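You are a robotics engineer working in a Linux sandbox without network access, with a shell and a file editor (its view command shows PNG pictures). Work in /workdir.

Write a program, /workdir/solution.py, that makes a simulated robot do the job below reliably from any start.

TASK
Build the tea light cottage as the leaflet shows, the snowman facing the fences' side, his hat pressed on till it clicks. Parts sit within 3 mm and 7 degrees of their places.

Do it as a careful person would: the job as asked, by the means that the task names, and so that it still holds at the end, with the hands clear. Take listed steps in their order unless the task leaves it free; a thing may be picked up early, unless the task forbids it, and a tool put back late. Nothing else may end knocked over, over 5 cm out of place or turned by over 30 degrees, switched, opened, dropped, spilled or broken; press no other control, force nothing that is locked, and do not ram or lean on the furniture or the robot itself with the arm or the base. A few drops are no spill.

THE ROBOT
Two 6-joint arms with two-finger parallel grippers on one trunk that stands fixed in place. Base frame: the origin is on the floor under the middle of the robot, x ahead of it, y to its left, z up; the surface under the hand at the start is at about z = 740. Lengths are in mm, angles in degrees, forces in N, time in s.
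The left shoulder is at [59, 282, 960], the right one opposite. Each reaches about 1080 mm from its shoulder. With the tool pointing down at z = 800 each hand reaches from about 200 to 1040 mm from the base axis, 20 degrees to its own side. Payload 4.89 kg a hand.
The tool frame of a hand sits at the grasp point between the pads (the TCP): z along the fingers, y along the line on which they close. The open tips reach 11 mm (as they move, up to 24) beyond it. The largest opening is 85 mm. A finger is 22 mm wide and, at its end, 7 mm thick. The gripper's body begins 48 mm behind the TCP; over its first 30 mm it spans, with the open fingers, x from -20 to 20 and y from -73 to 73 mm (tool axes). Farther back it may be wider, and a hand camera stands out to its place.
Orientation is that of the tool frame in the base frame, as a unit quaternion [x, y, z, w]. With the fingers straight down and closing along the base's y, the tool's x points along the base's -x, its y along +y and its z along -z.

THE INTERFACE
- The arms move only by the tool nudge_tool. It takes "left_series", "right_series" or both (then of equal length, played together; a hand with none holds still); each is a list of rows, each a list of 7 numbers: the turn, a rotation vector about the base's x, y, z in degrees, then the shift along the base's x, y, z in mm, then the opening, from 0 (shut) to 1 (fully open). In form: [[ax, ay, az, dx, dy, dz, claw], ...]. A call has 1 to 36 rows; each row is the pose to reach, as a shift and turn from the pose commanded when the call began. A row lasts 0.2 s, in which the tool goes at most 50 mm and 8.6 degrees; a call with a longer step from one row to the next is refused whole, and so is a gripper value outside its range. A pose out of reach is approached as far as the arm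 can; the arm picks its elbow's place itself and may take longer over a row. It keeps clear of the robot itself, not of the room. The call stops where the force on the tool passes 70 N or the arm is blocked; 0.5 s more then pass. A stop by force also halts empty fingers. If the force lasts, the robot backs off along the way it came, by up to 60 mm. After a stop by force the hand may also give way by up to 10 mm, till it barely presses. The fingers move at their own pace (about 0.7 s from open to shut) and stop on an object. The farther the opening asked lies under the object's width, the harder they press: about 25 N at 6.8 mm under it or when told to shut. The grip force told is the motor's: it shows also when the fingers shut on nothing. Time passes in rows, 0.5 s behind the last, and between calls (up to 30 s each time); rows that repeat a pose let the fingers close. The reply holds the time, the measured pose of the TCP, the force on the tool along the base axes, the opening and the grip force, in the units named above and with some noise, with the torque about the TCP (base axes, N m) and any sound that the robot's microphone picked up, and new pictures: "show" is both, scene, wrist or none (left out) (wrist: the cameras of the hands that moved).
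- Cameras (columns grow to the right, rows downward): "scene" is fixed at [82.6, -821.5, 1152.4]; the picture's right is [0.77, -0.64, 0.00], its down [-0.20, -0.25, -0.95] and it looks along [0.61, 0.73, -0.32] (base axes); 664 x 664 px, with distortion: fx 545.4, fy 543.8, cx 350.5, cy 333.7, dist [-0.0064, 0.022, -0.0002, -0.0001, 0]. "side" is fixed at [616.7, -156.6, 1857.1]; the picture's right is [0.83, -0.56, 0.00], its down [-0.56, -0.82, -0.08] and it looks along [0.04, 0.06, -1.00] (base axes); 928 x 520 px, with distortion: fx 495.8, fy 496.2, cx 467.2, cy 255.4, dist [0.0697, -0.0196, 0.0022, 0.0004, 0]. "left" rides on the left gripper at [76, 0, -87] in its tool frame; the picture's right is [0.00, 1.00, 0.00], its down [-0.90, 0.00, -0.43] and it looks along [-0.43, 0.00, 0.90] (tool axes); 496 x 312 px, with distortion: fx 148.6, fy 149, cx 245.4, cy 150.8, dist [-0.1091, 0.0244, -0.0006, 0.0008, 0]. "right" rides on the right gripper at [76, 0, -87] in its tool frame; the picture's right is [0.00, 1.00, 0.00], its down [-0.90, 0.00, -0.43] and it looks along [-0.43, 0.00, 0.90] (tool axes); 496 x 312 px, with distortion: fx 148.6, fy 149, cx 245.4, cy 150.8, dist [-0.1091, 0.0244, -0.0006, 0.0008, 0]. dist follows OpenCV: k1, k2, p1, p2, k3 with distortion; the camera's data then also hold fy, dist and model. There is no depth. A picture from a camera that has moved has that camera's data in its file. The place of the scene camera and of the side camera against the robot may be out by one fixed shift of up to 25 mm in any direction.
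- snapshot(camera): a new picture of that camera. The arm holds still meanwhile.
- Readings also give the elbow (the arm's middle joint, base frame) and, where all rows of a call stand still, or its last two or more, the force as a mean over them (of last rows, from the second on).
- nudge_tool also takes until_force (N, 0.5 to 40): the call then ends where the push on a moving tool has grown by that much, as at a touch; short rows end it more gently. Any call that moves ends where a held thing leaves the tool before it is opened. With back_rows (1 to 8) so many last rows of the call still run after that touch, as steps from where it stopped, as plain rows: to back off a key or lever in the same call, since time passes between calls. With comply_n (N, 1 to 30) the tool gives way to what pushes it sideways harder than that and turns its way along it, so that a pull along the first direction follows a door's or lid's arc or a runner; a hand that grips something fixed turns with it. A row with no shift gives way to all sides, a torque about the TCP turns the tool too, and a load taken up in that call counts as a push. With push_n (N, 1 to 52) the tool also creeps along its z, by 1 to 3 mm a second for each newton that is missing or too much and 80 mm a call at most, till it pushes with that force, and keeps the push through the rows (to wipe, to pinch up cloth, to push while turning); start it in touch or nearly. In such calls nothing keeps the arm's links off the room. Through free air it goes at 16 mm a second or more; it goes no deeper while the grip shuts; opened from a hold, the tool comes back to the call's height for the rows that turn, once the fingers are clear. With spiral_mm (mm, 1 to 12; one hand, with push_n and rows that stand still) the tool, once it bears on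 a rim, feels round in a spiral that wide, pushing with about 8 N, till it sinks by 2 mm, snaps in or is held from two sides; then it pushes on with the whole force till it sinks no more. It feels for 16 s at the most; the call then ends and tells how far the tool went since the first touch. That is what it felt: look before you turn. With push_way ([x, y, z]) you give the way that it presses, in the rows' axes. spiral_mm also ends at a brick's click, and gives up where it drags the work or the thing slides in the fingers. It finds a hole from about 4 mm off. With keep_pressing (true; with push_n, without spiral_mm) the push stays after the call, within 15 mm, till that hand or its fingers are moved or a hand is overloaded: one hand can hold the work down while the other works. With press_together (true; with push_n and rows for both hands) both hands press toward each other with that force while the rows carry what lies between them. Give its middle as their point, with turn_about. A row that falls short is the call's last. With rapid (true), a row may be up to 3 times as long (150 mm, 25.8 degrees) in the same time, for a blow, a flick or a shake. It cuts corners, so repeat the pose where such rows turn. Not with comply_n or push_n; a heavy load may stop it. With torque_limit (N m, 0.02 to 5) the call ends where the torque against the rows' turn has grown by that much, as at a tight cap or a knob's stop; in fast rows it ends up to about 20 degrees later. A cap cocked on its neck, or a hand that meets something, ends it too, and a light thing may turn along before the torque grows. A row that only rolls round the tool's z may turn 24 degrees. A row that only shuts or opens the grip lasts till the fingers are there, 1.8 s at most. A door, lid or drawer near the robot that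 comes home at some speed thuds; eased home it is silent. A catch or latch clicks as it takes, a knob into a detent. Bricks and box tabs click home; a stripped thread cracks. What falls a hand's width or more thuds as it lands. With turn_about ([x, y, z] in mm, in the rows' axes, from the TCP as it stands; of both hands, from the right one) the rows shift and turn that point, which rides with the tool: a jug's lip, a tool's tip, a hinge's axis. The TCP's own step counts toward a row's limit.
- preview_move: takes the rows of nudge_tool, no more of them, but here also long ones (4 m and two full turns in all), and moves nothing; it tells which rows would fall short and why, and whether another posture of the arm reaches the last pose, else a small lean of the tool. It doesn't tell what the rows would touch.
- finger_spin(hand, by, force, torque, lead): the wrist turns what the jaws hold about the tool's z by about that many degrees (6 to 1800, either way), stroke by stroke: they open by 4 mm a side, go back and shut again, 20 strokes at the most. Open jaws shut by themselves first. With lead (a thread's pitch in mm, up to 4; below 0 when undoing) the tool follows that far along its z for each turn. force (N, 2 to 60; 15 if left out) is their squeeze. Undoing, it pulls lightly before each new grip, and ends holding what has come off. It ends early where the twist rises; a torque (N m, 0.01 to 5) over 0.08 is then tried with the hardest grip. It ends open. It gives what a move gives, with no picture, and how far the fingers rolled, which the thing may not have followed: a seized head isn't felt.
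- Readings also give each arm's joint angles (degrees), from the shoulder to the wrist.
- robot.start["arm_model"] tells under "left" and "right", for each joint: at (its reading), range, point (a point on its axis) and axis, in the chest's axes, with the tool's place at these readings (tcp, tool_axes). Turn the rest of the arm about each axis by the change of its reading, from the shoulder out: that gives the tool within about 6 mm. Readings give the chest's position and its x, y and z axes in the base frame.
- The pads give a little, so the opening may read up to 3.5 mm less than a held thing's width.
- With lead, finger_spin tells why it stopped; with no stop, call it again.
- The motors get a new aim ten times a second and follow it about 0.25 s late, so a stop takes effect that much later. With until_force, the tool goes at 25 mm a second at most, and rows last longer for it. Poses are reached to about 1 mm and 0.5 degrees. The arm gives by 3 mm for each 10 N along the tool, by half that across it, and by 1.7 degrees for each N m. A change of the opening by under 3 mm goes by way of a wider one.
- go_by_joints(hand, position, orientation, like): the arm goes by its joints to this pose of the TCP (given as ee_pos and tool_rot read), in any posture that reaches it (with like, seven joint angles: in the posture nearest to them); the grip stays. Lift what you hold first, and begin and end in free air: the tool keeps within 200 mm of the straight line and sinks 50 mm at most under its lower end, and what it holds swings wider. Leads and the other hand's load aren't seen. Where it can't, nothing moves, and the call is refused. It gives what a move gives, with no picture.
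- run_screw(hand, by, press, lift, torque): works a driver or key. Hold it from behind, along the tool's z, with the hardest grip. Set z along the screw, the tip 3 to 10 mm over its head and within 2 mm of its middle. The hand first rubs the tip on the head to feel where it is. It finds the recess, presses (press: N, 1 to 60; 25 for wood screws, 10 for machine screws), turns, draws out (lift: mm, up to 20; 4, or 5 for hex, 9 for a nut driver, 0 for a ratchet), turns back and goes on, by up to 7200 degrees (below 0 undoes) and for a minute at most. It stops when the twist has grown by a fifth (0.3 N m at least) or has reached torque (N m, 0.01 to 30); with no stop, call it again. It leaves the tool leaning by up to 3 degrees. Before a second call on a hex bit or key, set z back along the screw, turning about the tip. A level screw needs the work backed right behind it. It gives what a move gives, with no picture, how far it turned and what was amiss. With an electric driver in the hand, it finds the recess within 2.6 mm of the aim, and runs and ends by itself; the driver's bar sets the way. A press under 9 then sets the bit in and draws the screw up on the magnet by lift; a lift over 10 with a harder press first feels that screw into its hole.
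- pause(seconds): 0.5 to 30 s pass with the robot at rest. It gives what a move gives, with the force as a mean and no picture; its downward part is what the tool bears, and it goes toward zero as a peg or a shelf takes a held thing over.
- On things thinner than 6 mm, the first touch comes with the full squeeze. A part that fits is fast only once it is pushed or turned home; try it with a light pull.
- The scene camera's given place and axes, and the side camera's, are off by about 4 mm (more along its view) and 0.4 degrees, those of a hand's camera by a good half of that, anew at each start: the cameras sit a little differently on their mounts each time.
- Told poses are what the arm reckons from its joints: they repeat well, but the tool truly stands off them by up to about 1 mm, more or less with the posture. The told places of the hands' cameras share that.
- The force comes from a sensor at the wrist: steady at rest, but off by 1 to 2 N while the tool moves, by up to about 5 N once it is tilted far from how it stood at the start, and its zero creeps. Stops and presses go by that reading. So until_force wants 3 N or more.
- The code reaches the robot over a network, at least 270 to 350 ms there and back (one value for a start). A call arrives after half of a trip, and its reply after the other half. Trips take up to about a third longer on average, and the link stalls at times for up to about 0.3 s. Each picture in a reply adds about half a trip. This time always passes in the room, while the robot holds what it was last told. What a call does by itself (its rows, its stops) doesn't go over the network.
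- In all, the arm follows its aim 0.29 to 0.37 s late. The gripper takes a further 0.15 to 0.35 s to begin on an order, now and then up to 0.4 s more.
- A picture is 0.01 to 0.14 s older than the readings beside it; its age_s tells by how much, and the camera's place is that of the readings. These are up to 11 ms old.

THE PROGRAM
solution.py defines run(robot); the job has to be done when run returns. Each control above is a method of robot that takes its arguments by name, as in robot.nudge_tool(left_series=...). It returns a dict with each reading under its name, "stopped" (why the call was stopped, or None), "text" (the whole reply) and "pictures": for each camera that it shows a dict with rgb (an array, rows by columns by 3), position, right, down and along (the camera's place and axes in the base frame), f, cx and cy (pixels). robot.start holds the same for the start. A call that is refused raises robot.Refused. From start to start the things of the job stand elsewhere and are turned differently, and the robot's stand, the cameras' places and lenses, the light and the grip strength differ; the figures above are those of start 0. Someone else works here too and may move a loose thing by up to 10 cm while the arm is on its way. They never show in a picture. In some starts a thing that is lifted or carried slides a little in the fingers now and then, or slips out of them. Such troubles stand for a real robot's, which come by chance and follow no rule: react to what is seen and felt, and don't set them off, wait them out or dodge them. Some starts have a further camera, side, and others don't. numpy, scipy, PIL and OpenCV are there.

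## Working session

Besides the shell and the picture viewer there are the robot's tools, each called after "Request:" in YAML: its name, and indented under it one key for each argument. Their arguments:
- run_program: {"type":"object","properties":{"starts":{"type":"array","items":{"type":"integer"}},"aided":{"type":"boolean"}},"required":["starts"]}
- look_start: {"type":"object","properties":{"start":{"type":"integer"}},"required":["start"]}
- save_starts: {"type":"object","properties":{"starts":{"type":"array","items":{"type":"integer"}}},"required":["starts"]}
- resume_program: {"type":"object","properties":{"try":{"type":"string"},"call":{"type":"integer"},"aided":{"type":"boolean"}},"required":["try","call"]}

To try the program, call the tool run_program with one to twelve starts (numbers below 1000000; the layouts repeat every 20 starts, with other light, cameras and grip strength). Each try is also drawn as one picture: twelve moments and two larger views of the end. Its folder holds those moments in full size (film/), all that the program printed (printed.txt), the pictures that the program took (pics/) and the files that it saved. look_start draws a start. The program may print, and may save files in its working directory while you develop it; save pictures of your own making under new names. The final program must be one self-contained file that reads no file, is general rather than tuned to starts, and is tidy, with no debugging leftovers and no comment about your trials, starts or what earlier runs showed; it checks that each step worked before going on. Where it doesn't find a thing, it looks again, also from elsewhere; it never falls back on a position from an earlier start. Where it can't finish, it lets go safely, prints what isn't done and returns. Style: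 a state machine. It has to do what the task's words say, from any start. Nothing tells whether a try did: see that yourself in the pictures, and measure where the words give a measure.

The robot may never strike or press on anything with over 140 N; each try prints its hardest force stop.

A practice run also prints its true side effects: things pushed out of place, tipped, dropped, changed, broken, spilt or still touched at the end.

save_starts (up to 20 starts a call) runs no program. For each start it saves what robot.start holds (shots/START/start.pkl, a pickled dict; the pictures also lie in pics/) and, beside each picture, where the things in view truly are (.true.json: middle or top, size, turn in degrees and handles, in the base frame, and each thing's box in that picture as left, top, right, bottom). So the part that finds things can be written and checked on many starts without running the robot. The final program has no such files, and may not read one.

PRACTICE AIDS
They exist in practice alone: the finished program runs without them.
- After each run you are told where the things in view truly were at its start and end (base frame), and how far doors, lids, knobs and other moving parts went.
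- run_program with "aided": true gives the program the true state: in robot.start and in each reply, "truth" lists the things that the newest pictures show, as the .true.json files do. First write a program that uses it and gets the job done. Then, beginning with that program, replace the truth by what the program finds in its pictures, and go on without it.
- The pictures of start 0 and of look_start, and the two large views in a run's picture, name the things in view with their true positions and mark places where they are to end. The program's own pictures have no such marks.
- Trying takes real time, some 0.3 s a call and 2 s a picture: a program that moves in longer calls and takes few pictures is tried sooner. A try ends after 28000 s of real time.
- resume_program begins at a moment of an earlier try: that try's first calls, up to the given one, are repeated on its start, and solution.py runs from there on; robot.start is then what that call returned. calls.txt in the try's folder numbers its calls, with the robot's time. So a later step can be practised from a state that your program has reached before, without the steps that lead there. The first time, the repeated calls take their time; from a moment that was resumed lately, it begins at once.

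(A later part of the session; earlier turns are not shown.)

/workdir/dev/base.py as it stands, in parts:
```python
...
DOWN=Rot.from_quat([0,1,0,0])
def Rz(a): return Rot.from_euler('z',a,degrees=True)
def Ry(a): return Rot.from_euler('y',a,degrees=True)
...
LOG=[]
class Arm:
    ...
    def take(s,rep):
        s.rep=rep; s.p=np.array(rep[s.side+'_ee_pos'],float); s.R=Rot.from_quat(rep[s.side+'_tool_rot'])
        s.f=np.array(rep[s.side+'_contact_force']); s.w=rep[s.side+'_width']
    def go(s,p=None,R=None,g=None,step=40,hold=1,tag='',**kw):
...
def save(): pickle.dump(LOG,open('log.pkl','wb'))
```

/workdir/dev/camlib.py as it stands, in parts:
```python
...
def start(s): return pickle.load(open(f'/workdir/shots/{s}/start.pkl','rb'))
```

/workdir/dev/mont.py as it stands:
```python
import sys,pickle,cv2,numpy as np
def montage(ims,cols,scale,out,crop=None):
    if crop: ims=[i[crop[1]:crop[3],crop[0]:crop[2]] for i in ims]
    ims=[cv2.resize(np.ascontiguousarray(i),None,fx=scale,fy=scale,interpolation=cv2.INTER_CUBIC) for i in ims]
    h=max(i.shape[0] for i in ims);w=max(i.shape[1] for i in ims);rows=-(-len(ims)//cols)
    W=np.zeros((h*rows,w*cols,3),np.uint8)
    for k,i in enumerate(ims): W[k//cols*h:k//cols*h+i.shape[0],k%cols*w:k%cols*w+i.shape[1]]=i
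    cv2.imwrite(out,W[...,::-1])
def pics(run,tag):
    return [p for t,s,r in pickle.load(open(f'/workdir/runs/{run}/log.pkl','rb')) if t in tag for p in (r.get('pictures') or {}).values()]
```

View /workdir/pics/a.png

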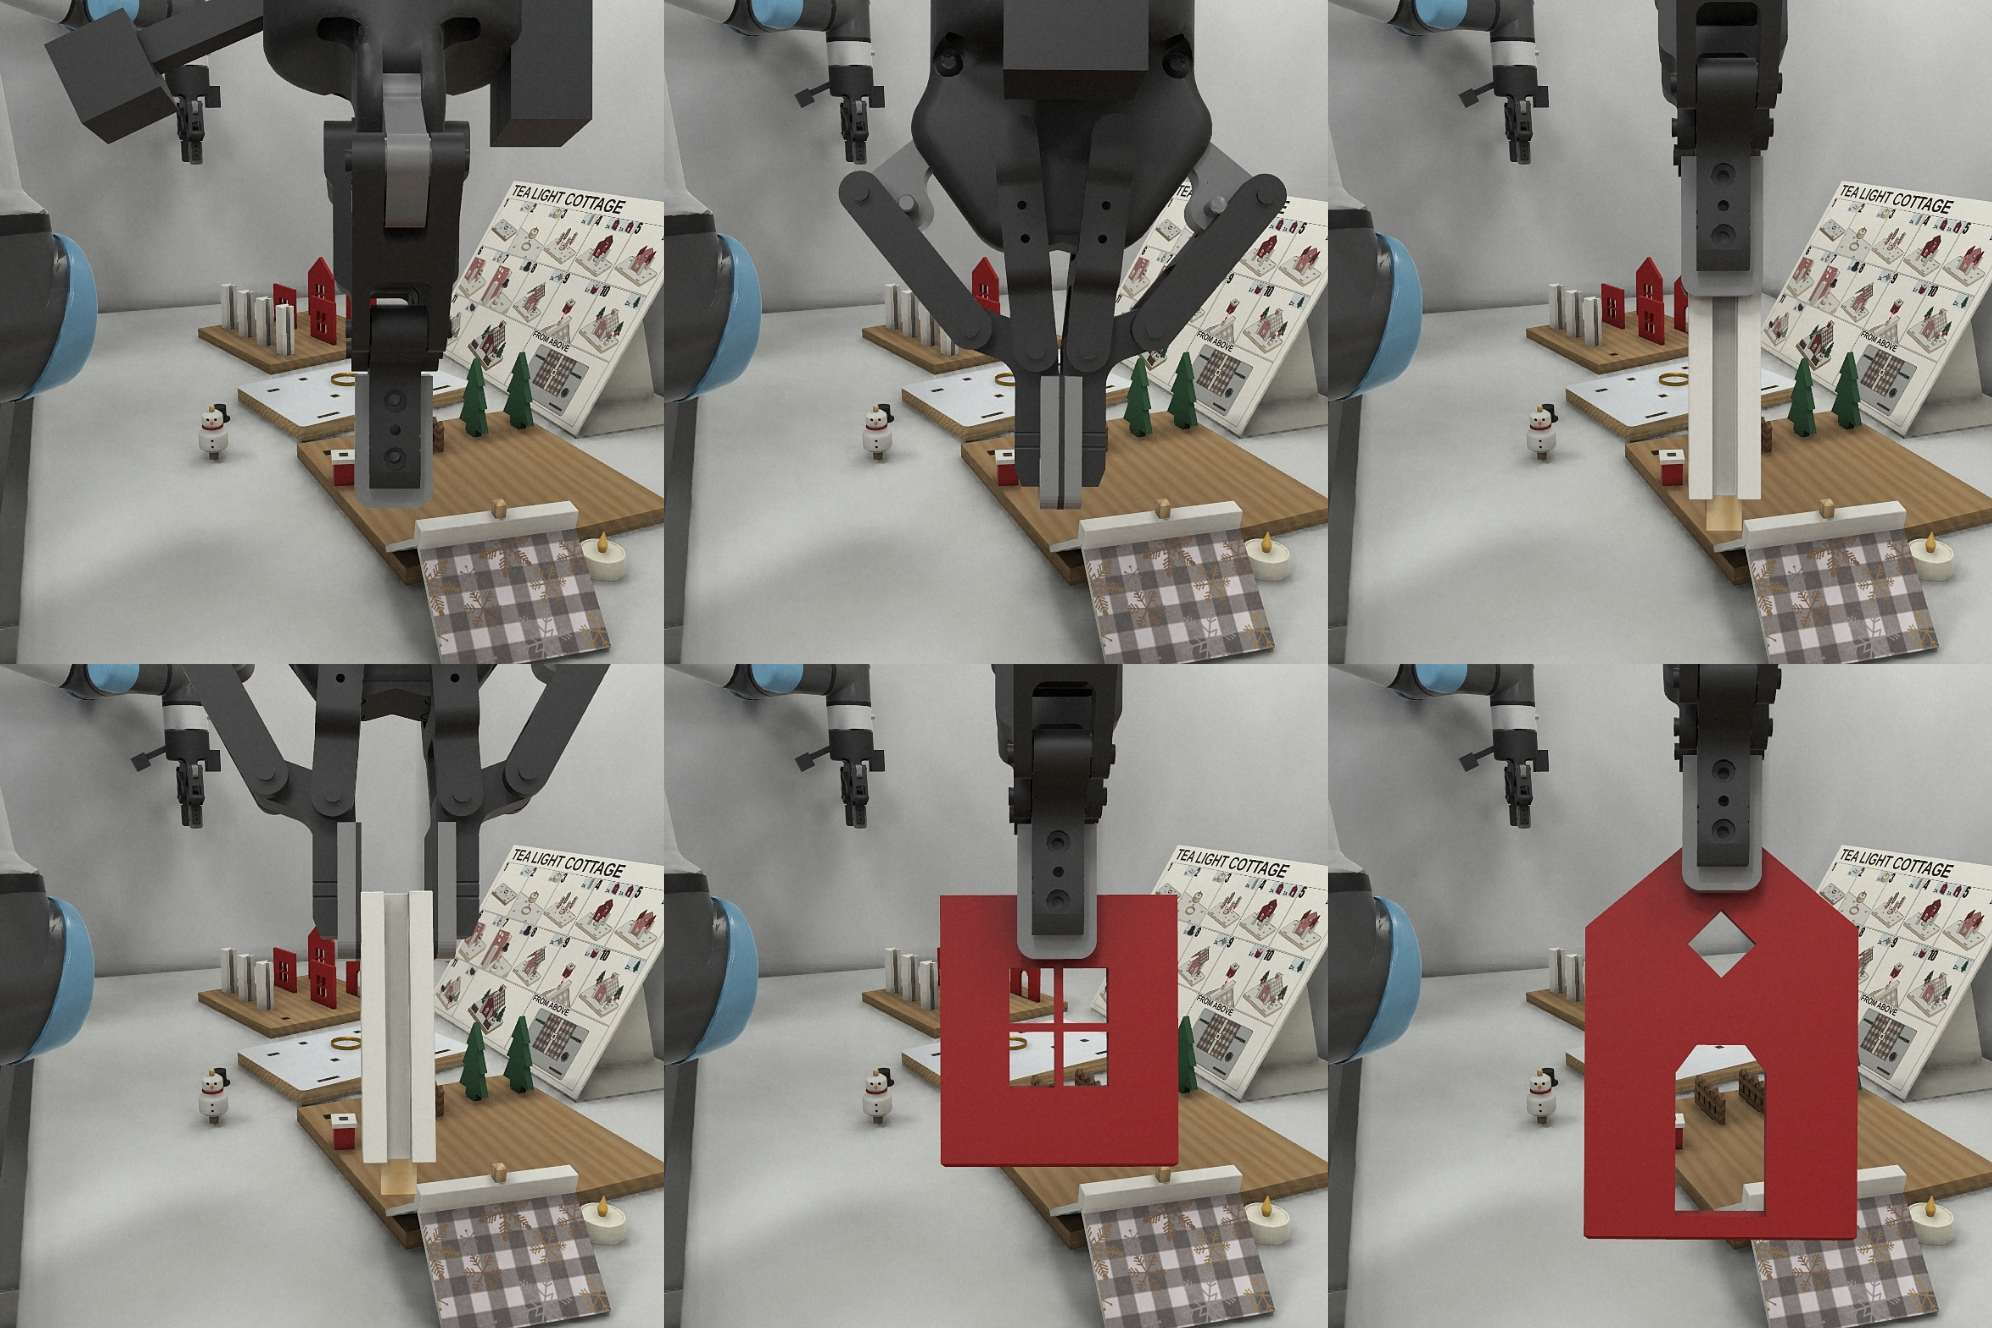

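View /workdir/pics/b.png

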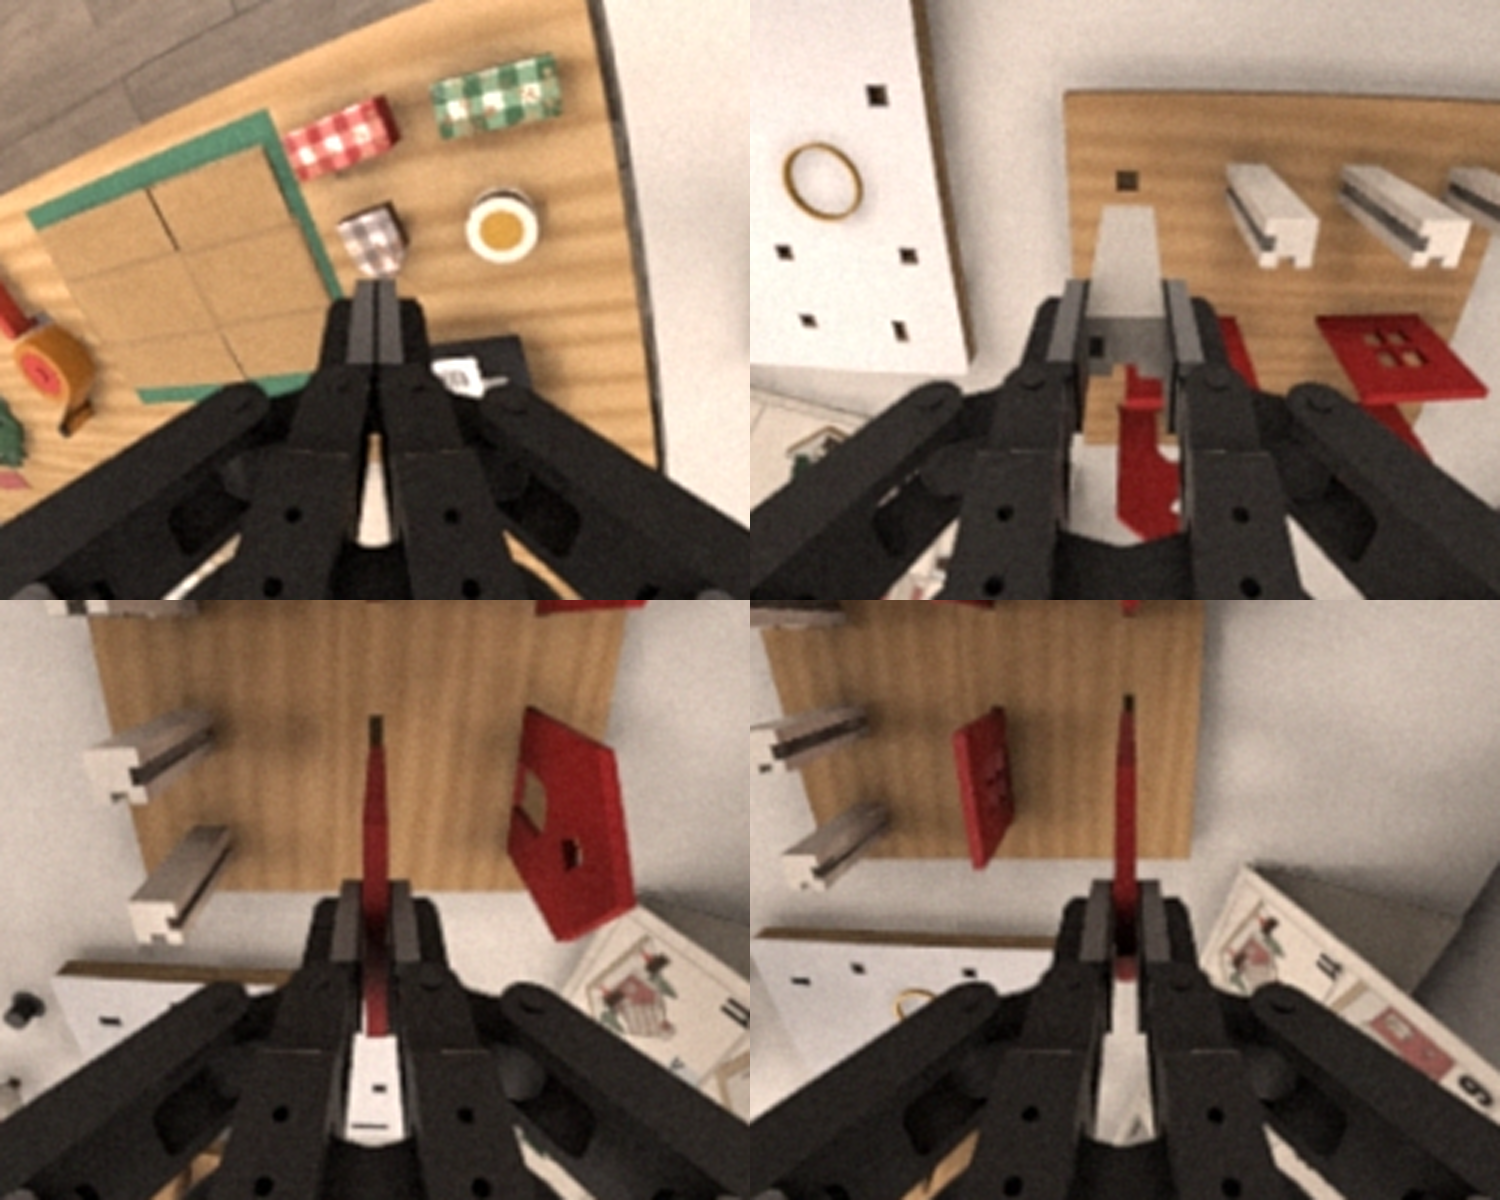

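```bash
cd /workdir/dev; python3 -c "
from mont import *
montage([p['rgb'] for p in pics('006_start7',['fence','fir','chimney','snow','hat','roof'])][:12],4,0.75,'../pics/a.png')
montage([p['rgb'] for p in pics('006_start7',[t+'_hand' for t in ['fence','fir','chimney','snow','hat','roof']])],3,3,'../pics/b.png',(150,90,340,250))
"; grep -E "^grip|^snow |^hat " ../runs/006_start7/printed.txt
```

```text
grip t 11.7 right [ 547.4 -236.6  799. ] err [0.4 0.4 0. ] [ 0.09 -0.24 -0.06] F [ 0.  -0.3 -0.5] w 6.0 21.5 None []
grip t 47.7 right [ 661.8 -232.   845.1] err [-0.2  0.   0.1] [-0.24  0.08 -0.22] F [-0.2 -0.6 -0.4] w 8.1 23.2 None []
grip t 84.8 right [ 483.4 -295.4  792. ] err [ 0.4 -0.4  0. ] [-0.23  0.03  0.18] F [-0.2 -1.1  1.1] w 23.7 23.1 None []
snow [ 370.77448426 -173.37141612  795.        ]
grip t 125.3 right [ 371.4 -173.2  783.1] err [0.6 0.2 0.1] [ 0.    0.   -0.11] F [-0.4 -0.7 -0.3] w 32.8 22.5 None []
hat [401.6064178  -49.02610258 750.        ]
grip t 166.1 right [401.7 -48.8 772. ] err [0.1 0.2 0. ] [ 0.   -0.11  0.46] F [-0.6 -1.3 -0.6] w 17.7 22.8 None []
grip t 205.9 right [ 526.6 -511.4  840.2] err [ 0.6 -0.4  0.2] [-0.12 -0.11 -0.07] F [ 0.2 -1.1 -0.1] w 14.3 22.7 None []
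```

View /workdir/pics/a.png

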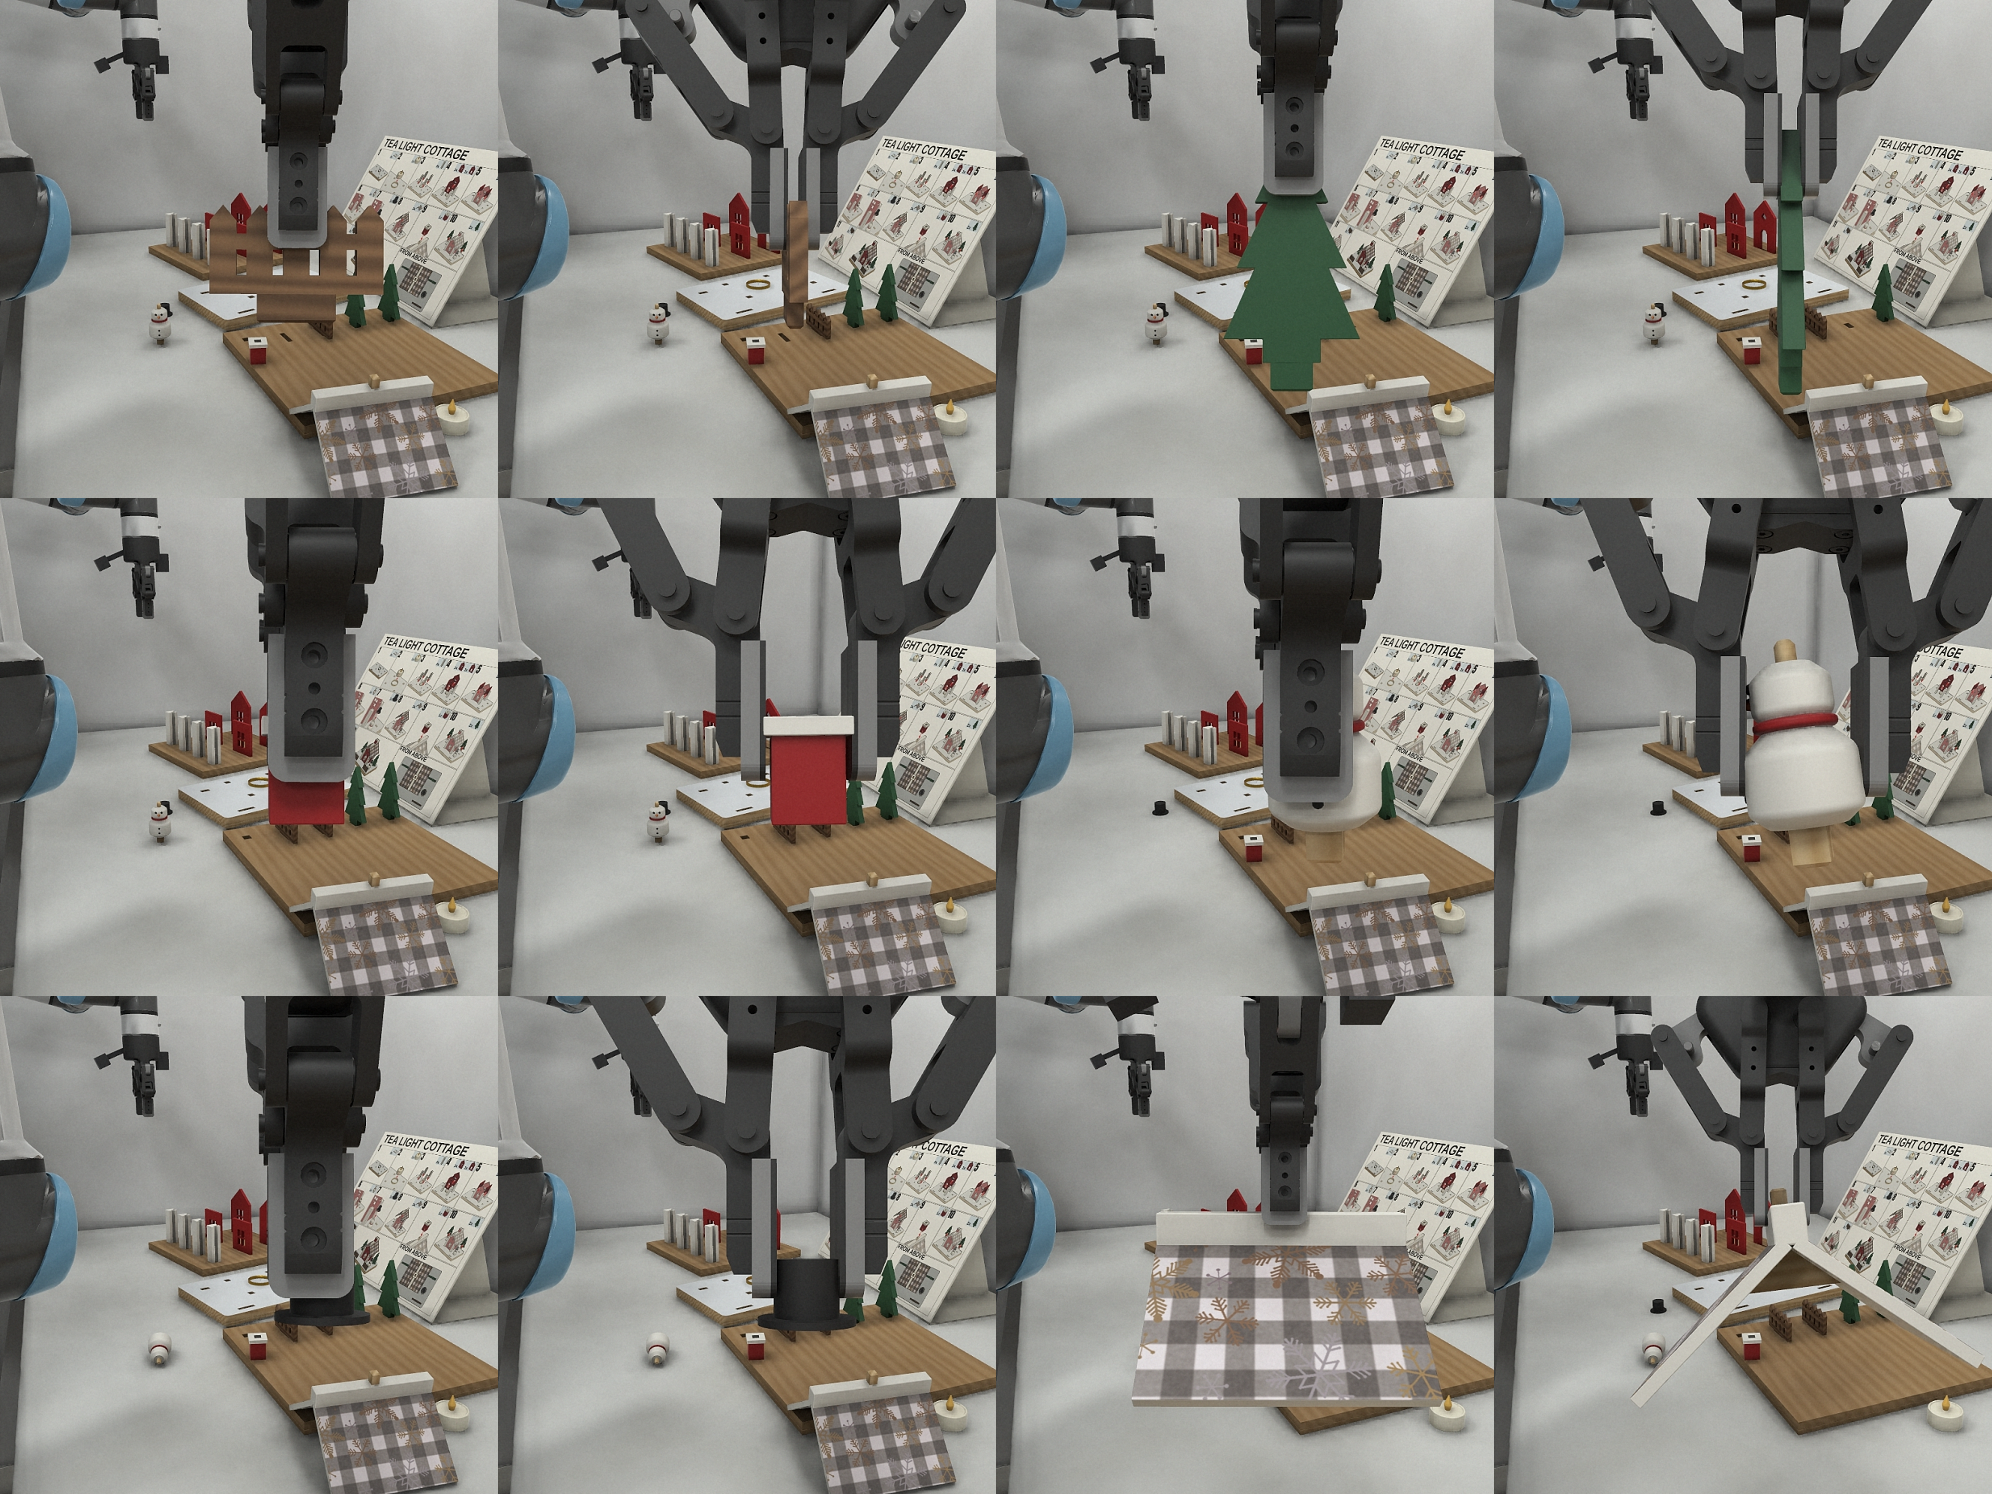

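View /workdir/pics/b.png

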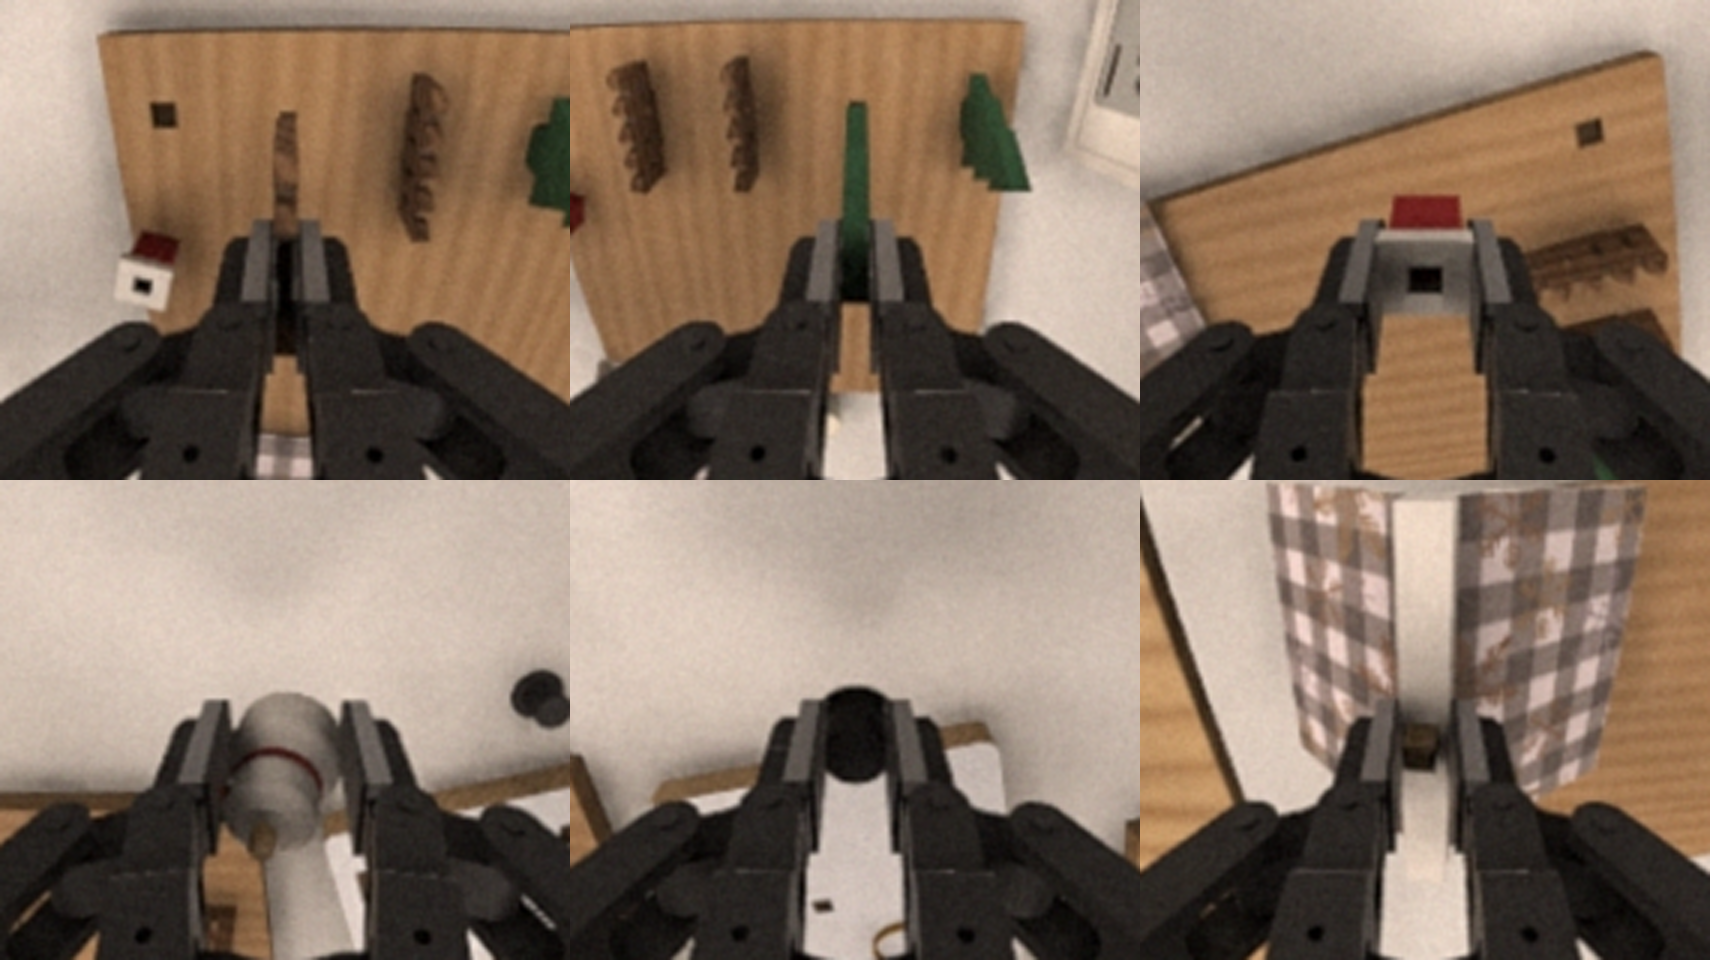

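```bash
cd /workdir/dev; cat > meas.py <<'E'
from mont import *
P=pics('006_start7',['fence','fir','chimney','snow','hat','roof'])
def grid(p,dist,c,w,h,s,rot=0):
    k=p['f']/dist
    u,v=np.meshgrid(np.arange(-w,w,1/s),np.arange(-h,h,1/s))
    a=np.radians(rot);uu=u*np.cos(a)-v*np.sin(a);vv=u*np.sin(a)+v*np.cos(a)
    im=cv2.remap(p['rgb'],(c[0]+uu*k).astype(np.float32),(c[1]+vv*k).astype(np.float32),cv2.INTER_CUBIC)
    o=im.copy()
    for x in range(-w,w,5):
        cv2.line(o,((x+w)*s,0),((x+w)*s,2*h*s),(0,0,255) if x%10==0 else (0,255,255),1)
        if x%10==0: cv2.putText(im,str(x),((x+w)*s+2,12),0,.45,(255,255,0),1);cv2.putText(o,str(x),((x+w)*s+2,12),0,.45,(255,255,0),1)
    for y in range(-h,h,5):
        cv2.line(o,(0,(y+h)*s),(2*w*s,(y+h)*s),(0,0,255) if y%10==0 else (0,255,255),1)
        if y%10==0: cv2.putText(im,str(-y),(2,(y+h)*s-2),0,.45,(255,255,0),1);cv2.putText(o,str(-y),(2,(y+h)*s-2),0,.45,(255,255,0),1)
    return cv2.addWeighted(im,.55,o,.45,0)
ims=[grid(P[0],225.5,(395,352),40,40,7),grid(P[2],224.5,(395,380),40,40,7),grid(P[5],158.5,(414,362),20,20,14),
 grid(P[7],164,(405,340),40,40,7,-7),grid(P[9],168.5,(412,395),20,20,14),grid(P[11],236,(398,400),80,80,3,-7)]
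ims[5]=cv2.resize(ims[5],(560,560))
montage(ims,3,1,'../pics/a.png')
E
python3 meas.py
```

```text
(no output)
```

View /workdir/pics/a.png

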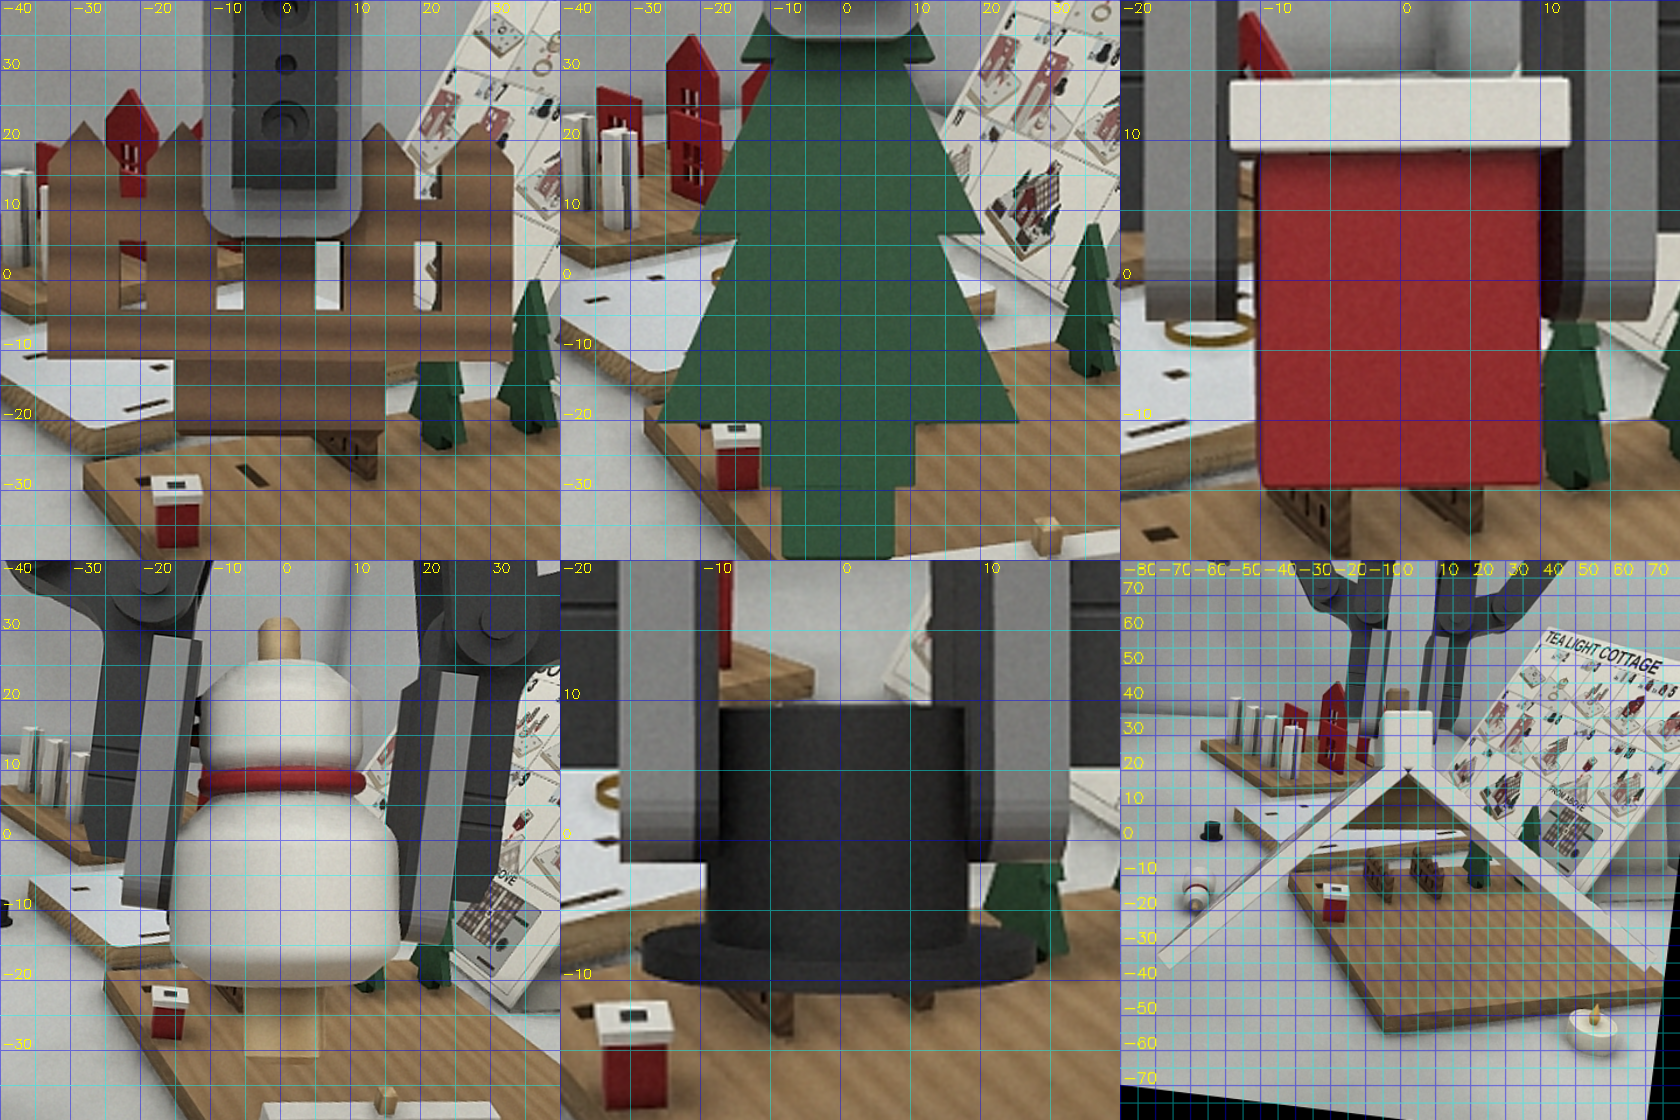

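```bash
cd /workdir/dev; cat > e4.py <<'E'
def run(robot):
    R=Arm(robot,'right'); L=Arm(robot,'left')
    LOG.append(('start','',robot.start))
    T=robot.start['truth']
    pl=[t for t in T if 'plinth' in t['name']][0]['centre']
    def look(A,x,y,tilt,tag='survey'):
        M=Ry(-tilt)*DOWN
        A.go(np.array([x,y,1030.])-M.apply([76,0,-87]),M,1.0,show='wrist',tag=tag)
    def calib(A):
        A.go([pl[0],pl[1],960],DOWN)
        for yaw in (0,-120,0,120):
            A.go([pl[0],pl[1],885],Rz(yaw)*DOWN,1.0,tag='calib',**({} if yaw==0 and A.rep['time']>0 and abs(A.p[2]-885)<5 else {'show':'wrist'}))
        A.go([pl[0],pl[1],960],DOWN)
    L.go([450,300,1000])
    for v in ((400,-450,0),(580,-450,0),(720,-450,15),(720,-200,15),(580,-150,0),(400,-150,0)): look(R,*v)
    calib(R)
    if abs(pl[0]-609)<1:
        for k in range(5):
            rep=robot.pause(seconds=1.0); print('pause',rep['right_ee_pos'],rep['right_tool_rot'],rep['right_contact_force'])
        for k in range(6):
            rep=robot.nudge_tool(right_series=[[0,0,0,0,0,0,1]]*2,show='wrist'); print('zero',rep['right_ee_pos'],rep['right_tool_rot']);LOG.append(('zero','right',rep))
        for k in range(10):
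            rep=robot.nudge_tool(right_series=[[0,0,0,0.3,0,0,1]]*2); print('x.3',rep['right_ee_pos'],rep['right_tool_rot'])
        for k in range(10):
            rep=robot.nudge_tool(right_series=[[0,0,0,0,0,-3,1]]*2); print('z3',rep['right_ee_pos'],rep['right_tool_rot'])
        for k in range(8):
            rep=robot.nudge_tool(right_series=[[0,0,0,0,30*(-1)**k,0,1]]*2); print('y30',rep['right_ee_pos'],rep['right_tool_rot'])
        R.take(rep)
    R.go([500,-400,1000])
    for v in ((400,290,0),(580,290,0),(720,200,15),(400,80,0)): look(L,*v)
    calib(L)
    save()
E
cat camlib.py base.py e4.py > ../solution.py
```

```text
(no output)
```

Request:
run_program:
  starts: [0,1,2,3,4,5,6,8,9,14,17,19]
  aided: true

```text
start 0: the program ran to its end; ended at 134 s after 63 calls; force stops 0; side effects: none; picture: runs/007_start0/film.png
truly, at the start (base frame, mm): cottage plinth middle [609.0, 10.0, 752.0], turned -9.0 degrees; battery tea light middle [761.0, -173.0, 757.0], turned -177.0 degrees; grooved corner post middle [595.0, 367.0, 789.0], turned -95.0 degrees; grooved corner post middle [589.0, 305.0, 789.0], turned -95.0 degrees; grooved corner post middle [583.0, 244.0, 789.0], turned -95.0 degrees; grooved corner post middle [578.0, 182.0, 789.0], turned -95.0 degrees; door gable middle [745.0, 199.0, 807.0], turned -95.0 degrees; window gable middle [756.0, 319.0, 807.0], turned -95.0 degrees; cottage side wall middle [670.0, 206.0, 785.0], turned -95.0 degrees; standing fir middle [826.0, -250.0, 796.0], turned -90.0 degrees; picket fence middle [706.0, -250.0, 768.0], turned -90.0 degrees; cottage side wall middle [682.0, 326.0, 785.0], turned -95.0 degrees; standing fir middle [766.0, -250.0, 796.0], turned -90.0 degrees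; picket fence middle [651.0, -250.0, 768.0], turned -90.0 degrees; gingham roof middle [753.0, -458.0, 791.0], turned -89.0 degrees; red chimney middle [527.0, -423.0, 754.0], turned 86.0 degrees
truly, at the end (base frame, mm): cottage plinth middle [609.0, 10.0, 752.0], turned -9.0 degrees; battery tea light middle [761.0, -173.0, 757.0], turned -177.0 degrees; grooved corner post middle [595.0, 367.0, 789.0], turned -95.0 degrees; grooved corner post middle [589.0, 305.0, 789.0], turned -95.0 degrees; grooved corner post middle [583.0, 244.0, 789.0], turned -95.0 degrees; grooved corner post middle [578.0, 182.0, 789.0], turned -95.0 degrees; door gable middle [745.0, 199.0, 807.0], turned -95.0 degrees; window gable middle [756.0, 319.0, 807.0], turned -95.0 degrees; cottage side wall middle [670.0, 206.0, 785.0], turned -95.0 degrees; standing fir middle [826.0, -250.0, 796.0], turned -90.0 degrees; picket fence middle [706.0, -250.0, 768.0], turned -90.0 degrees; cottage side wall middle [682.0, 326.0, 785.0], turned -95.0 degrees; standing fir middle [766.0, -250.0, 796.0], turned -90.0 degrees; picket fence middle [651.0, -250.0, 768.0], turned -90.0 degrees; gingham roof middle [753.0, -458.0, 791.0], turned -89.0 degrees; red chimney middle [527.0, -423.0, 754.0], turned 86.0 degrees
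60.2] [-0.004, 1.0, 0.0, 0.004]
x.3 [610.1, 10.0, 960.3] [-0.004, 1.0, 0.0, 0.004]
x.3 [611.1, 9.2, 960.3] [-0.004, 1.0, 0.0, 0.004]
x.3 [611.1, 9.2, 960.4] [-0.004, 1.0, 0.0, 0.004]
x.3 [611.1, 9.2, 960.4] [-0.004, 1.0, 0.0, 0.004]
x.3 [611.7, 9.9, 960.1] [-0.004, 1.0, 0.0, 0.004]
x.3 [611.7, 9.9, 960.2] [-0.004, 1.0, 0.0, 0.004]
z3 [612.2, 9.5, 957.1] [-0.004, 1.0, 0.0, 0.004]
z3 [612.3, 9.4, 954.1] [-0.004, 1.0, 0.0, 0.004]
z3 [612.2, 9.5, 951.3] [-0.004, 1.0, 0.0, 0.004]
z3 [612.3, 9.5, 948.3] [-0.004, 1.0, 0.0, 0.004]
z3 [612.1, 9.7, 945.1] [-0.004, 1.0, 0.0, 0.004]
z3 [611.9, 9.6, 942.1] [-0.004, 1.0, 0.0, 0.004]
z3 [612.1, 9.7, 939.1] [-0.004, 1.0, 0.0, 0.004]
z3 [611.7, 9.6, 936.1] [-0.004, 1.0, 0.0, 0.004]
z3 [612.2, 9.8, 932.8] [-0.004, 1.0, 0.0, 0.004]
z3 [612.2, 9.5, 930.0] [-0.004, 1.0, 0.0, 0.004]
y30 [612.0, 39.3, 929.6] [-0.004, 1.0, -0.001, 0.003]
y30 [611.9, 9.5, 930.5] [-0.004, 1.0, 0.0, 0.003]
y30 [611.8, 39.5, 930.0] [-0.003, 1.0, -0.001, 0.003]
y30 [612.3, 9.7, 930.7] [-0.004, 1.0, 0.0, 0.004]
y30 [611.8, 39.5, 929.9] [-0.003, 1.0, -0.001, 0.003]
y30 [611.8, 9.7, 930.4] [-0.003, 1.0, 0.0, 0.003]
y30 [612.0, 39.7, 930.1] [-0.003, 1.0, -0.001, 0.003]
y30 [612.1, 9.4, 930.4] [-0.004, 1.0, 0.0, 0.003]
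 t 102.2 right [ 499.6 -399.7 1000. ] err [-0.4  0.3  0. ] [-0.11  0.11 -0.57] F [ 0.4  0.7 -0.1] w 85.2 0.1 None []
survey t 103.8 left [475.9 289.8 942.8] err [-0.1 -0.2 -0.2] [0.   0.11 0.  ] F [-0.5  0.   0.1] w 85.2 0.1 None []
survey t 106.4 left [656.3 290.4 943.1] err [0.3 0.4 0.1] [0. 0. 0.] F [-0.4 -0.5  0.6] w 85.2 0.1 None []
survey t 108.8 left [815.9 199.8 965.3] err [-0.  -0.2 -0.3] [-0.14  0.07  0.21] F [-0.3  0.3  1. ] w 85.2 0.0 None []
survey t 112.2 left [475.6  79.6 942.9] err [-0.4 -0.4 -0.1] [-0.11 -0.23  0.  ] F [ 0.2 -0.5  0.2] w 85.2 0.0 None []
 t 114.5 left [609.3  10.2 960.2] err [0.3 0.2 0.2] [0.11 0.   0.  ] F [-0.6 -0.4  0.2] w 85.2 0.1 None []
calib t 116.1 left [609.1  10.3 884.9] err [ 0.1  0.3 -0.1] [0.11 0.   0.  ] F [-1.3  0.2  0.6] w 85.2 0.2 None []
calib t 120.7 left [609.   10.2 884.8] err [ 0.   0.2 -0.2] [ 0.26  0.02 -0.25] F [-0.2 -0.6  0.7] w 85.2 0.2 None []
calib t 125.3 left [609.4   9.7 885.4] err [ 0.4 -0.3  0.4] [0.   0.23 0.11] F [-0.5  0.2  0. ] w 85.2 0.0 None []
calib t 129.6 left [608.9  10.  885. ] err [-0.1  0.   0. ] [ 0.17  0.3  -0.  ] F [ 0.  -0.4 -0.5] w 85.2 0.0 None []
 t 134.0 left [608.6   9.9 960.2] err [-0.4 -0.1  0.2] [0.23 0.   0.11] F [-0.4 -0.2 -0.2] w 85.2 0.0 None []

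start 1: the program ran to its end; ended at 74 s after 24 calls; force stops 0; side effects: none; picture: runs/007_start1/film.png
truly, at the start (base frame, mm): cottage plinth middle [719.0, 62.0, 752.0], turned -92.0 degrees; battery tea light middle [668.0, -257.0, 773.0], turned -102.0 degrees; grooved corner post middle [591.0, 466.0, 789.0], turned -90.0 degrees; grooved corner post middle [591.0, 404.0, 789.0], turned -90.0 degrees; grooved corner post middle [590.0, 342.0, 789.0], turned -90.0 degrees; grooved corner post middle [590.0, 280.0, 789.0], turned -90.0 degrees; door gable middle [755.0, 313.0, 807.0], turned -90.0 degrees; window gable middle [756.0, 433.0, 807.0], turned -90.0 degrees; cottage side wall middle [680.0, 313.0, 785.0], turned -90.0 degrees; standing fir middle [826.0, -150.0, 796.0], turned -90.0 degrees; picket fence middle [706.0, -150.0, 768.0], turned -90.0 degrees; cottage side wall middle [681.0, 433.0, 785.0], turned -90.0 degrees; standing fir middle [766.0, -150.0, 796.0], turned -90.0 degrees; picket fence middle [651.0, -150.0, 768.0], turned -90.0 degrees; gingham roof middle [668.0, -420.0, 791.0], turned -92.0 degrees; red chimney middle [547.0, -184.0, 754.0], turned -63.0 degrees
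truly, at the end (base frame, mm): cottage plinth middle [719.0, 62.0, 752.0], turned -92.0 degrees; battery tea light middle [668.0, -257.0, 773.0], turned -102.0 degrees; grooved corner post middle [591.0, 466.0, 789.0], turned -90.0 degrees; grooved corner post middle [591.0, 404.0, 789.0], turned -90.0 degrees; grooved corner post middle [590.0, 342.0, 789.0], turned -90.0 degrees; grooved corner post middle [590.0, 280.0, 789.0], turned -90.0 degrees; door gable middle [755.0, 313.0, 807.0], turned -90.0 degrees; window gable middle [756.0, 433.0, 807.0], turned -90.0 degrees; cottage side wall middle [680.0, 313.0, 785.0], turned -90.0 degrees; standing fir middle [826.0, -150.0, 796.0], turned -90.0 degrees; picket fence middle [706.0, -150.0, 768.0], turned -90.0 degrees; cottage side wall middle [681.0, 433.0, 785.0], turned -90.0 degrees; standing fir middle [766.0, -150.0, 796.0], turned -90.0 degrees; picket fence middle [651.0, -150.0, 768.0], turned -90.0 degrees; gingham roof middle [668.0, -420.0, 791.0], turned -92.0 degrees; red chimney middle [547.0, -184.0, 754.0], turned -63.0 degrees
6.3 -449.5  943.5] err [0.3 0.5 0.5] [0.   0.11 0.11] F [-0.7 -0.2  0. ] w 85.2 0.1 None []
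survey t 8.9 right [ 815.5 -450.1  965.7] err [-0.4 -0.1  0.1] [ 0.04 -0.06 -0.34] F [-1.6  1.5  1. ] w 85.2 0.0 None []
survey t 11.6 right [ 816.1 -199.6  965.2] err [ 0.2  0.4 -0.4] [-0.14 -0.06  0.21] F [-2.2  0.8  0.5] w 85.2 0.1 None []
survey t 13.8 right [ 656.2 -150.8  943.2] err [ 0.2 -0.8  0.2] [0.11 0.   0.  ] F [-0.2 -0.1  0. ] w 85.2 0.1 None []
survey t 16.1 right [ 475.5 -150.1  943. ] err [-0.5 -0.1  0. ] [0.11 0.   0.  ] F [-0.3  0.2 -0.3] w 85.2 0.0 None []
 t 19.3 right [718.9  62.1 960. ] err [-0.1  0.1  0. ] [0.11 0.   0.  ] F [-0.2  0.   0.2] w 85.2 0.1 None []
calib t 20.8 right [719.4  62.2 885.1] err [0.4 0.2 0.1] [-0.46  0.11  0.  ] F [ 0.  -0.1  0. ] w 85.2 0.1 None []
calib t 25.3 right [719.2  62.1 884.8] err [ 0.2  0.1 -0.2] [-0.06  0.1  -0.25] F [-0.8  0.5  0.1] w 85.2 0.0 None []
calib t 29.8 right [719.   62.1 885.6] err [0.  0.1 0.6] [ 0.11 -0.11  0.23] F [ 0.1  0.7 -0.3] w 85.2 0.1 None []
calib t 34.0 right [718.9  61.7 884.3] err [-0.1 -0.3 -0.7] [-0.14  0.21 -0.1 ] F [-0.5  0.1  0. ] w 85.2 0.0 None []
 t 38.2 right [718.9  62.3 960.2] err [-0.1  0.3  0.2] [-0.11  0.    0.11] F [-0.1  0.1 -0.7] w 85.2 0.1 None []
 t 42.0 right [ 500.  -400.  1000.5] err [0.  0.  0.5] [ 0.11  0.   -0.  ] F [-0.4  0.3 -0.5] w 85.2 0.0 None []
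survey t 43.5 left [475.6 289.7 942.7] err [-0.4 -0.3 -0.3] [0. 0. 0.] F [-0.1  0.3  0.9] w 85.2 0.0 None []
survey t 45.9 left [656.  290.2 942.7] err [ 0.   0.2 -0.3] [0. 0. 0.] F [0.1 0.3 0.5] w 85.2 0.1 None []
survey t 48.2 left [816.1 199.4 965.6] err [ 0.2 -0.6 -0. ] [-0.03  0.18  0.23] F [0.8 0.3 0.2] w 85.2 0.0 None []
survey t 51.5 left [475.9  80.1 943.1] err [-0.1  0.1  0.1] [ 0.11 -0.23 -0.23] F [0.3 0.8 0.2] w 85.2 0.0 None []
 t 54.1 left [719.1  62.5 959.8] err [ 0.1  0.5 -0.2] [ 0.   -0.11 -0.34] F [ 0.2  0.2 -0.1] w 85.2 0.1 None []
calib t 55.7 left [719.3  61.5 885.1] err [ 0.3 -0.5  0.1] [-0.34  0.11  0.34] F [0.5 0.2 0.3] w 85.2 0.0 None []
calib t 60.2 left [718.5  62.4 885.2] err [-0.5  0.4  0.2] [-0.3  -0.17 -0.1 ] F [0.  0.1 0.7] w 85.2 0.0 None []
calib t 64.7 left [719.2  61.8 885.2] err [ 0.2 -0.2  0.2] [-0.11  0.11  0.  ] F [0.4 0.4 0.3] w 85.2 0.1 None []
calib t 69.0 left [719.1  61.6 885.3] err [ 0.1 -0.4  0.3] [-0.1   0.06  0.1 ] F [0.  0.3 0. ] w 85.2 0.0 None []
 t 73.5 left [718.8  62.5 959.9] err [-0.2  0.5 -0.1] [-0.34  0.    0.23] F [ 0.   0.4 -0.5] w 85.2 0.0 None []

start 2: the program ran to its end; ended at 73 s after 24 calls; force stops 0; side effects: none; picture: runs/007_start2/film.png
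truly, at the start (base frame, mm): cottage plinth middle [705.0, -36.0, 752.0], turned -89.0 degrees; battery tea light middle [615.0, -378.0, 773.0], turned 45.0 degrees; grooved corner post middle [521.0, 351.0, 789.0], turned -77.0 degrees; grooved corner post middle [535.0, 290.0, 789.0], turned -77.0 degrees; grooved corner post middle [548.0, 230.0, 789.0], turned -77.0 degrees; grooved corner post middle [562.0, 169.0, 789.0], turned -77.0 degrees; door gable middle [716.0, 238.0, 807.0], turned -77.0 degrees; window gable middle [689.0, 355.0, 807.0], turned -77.0 degrees; cottage side wall middle [642.0, 221.0, 785.0], turned -77.0 degrees; standing fir middle [776.0, -250.0, 796.0], turned -90.0 degrees; picket fence middle [656.0, -250.0, 768.0], turned -90.0 degrees; cottage side wall middle [616.0, 338.0, 785.0], turned -77.0 degrees; standing fir middle [716.0, -250.0, 796.0], turned -90.0 degrees; picket fence middle [601.0, -250.0, 768.0], turned -90.0 degrees; gingham roof middle [820.0, -405.0, 791.0], turned 49.0 degrees; red chimney middle [472.0, -125.0, 754.0], turned 48.0 degrees
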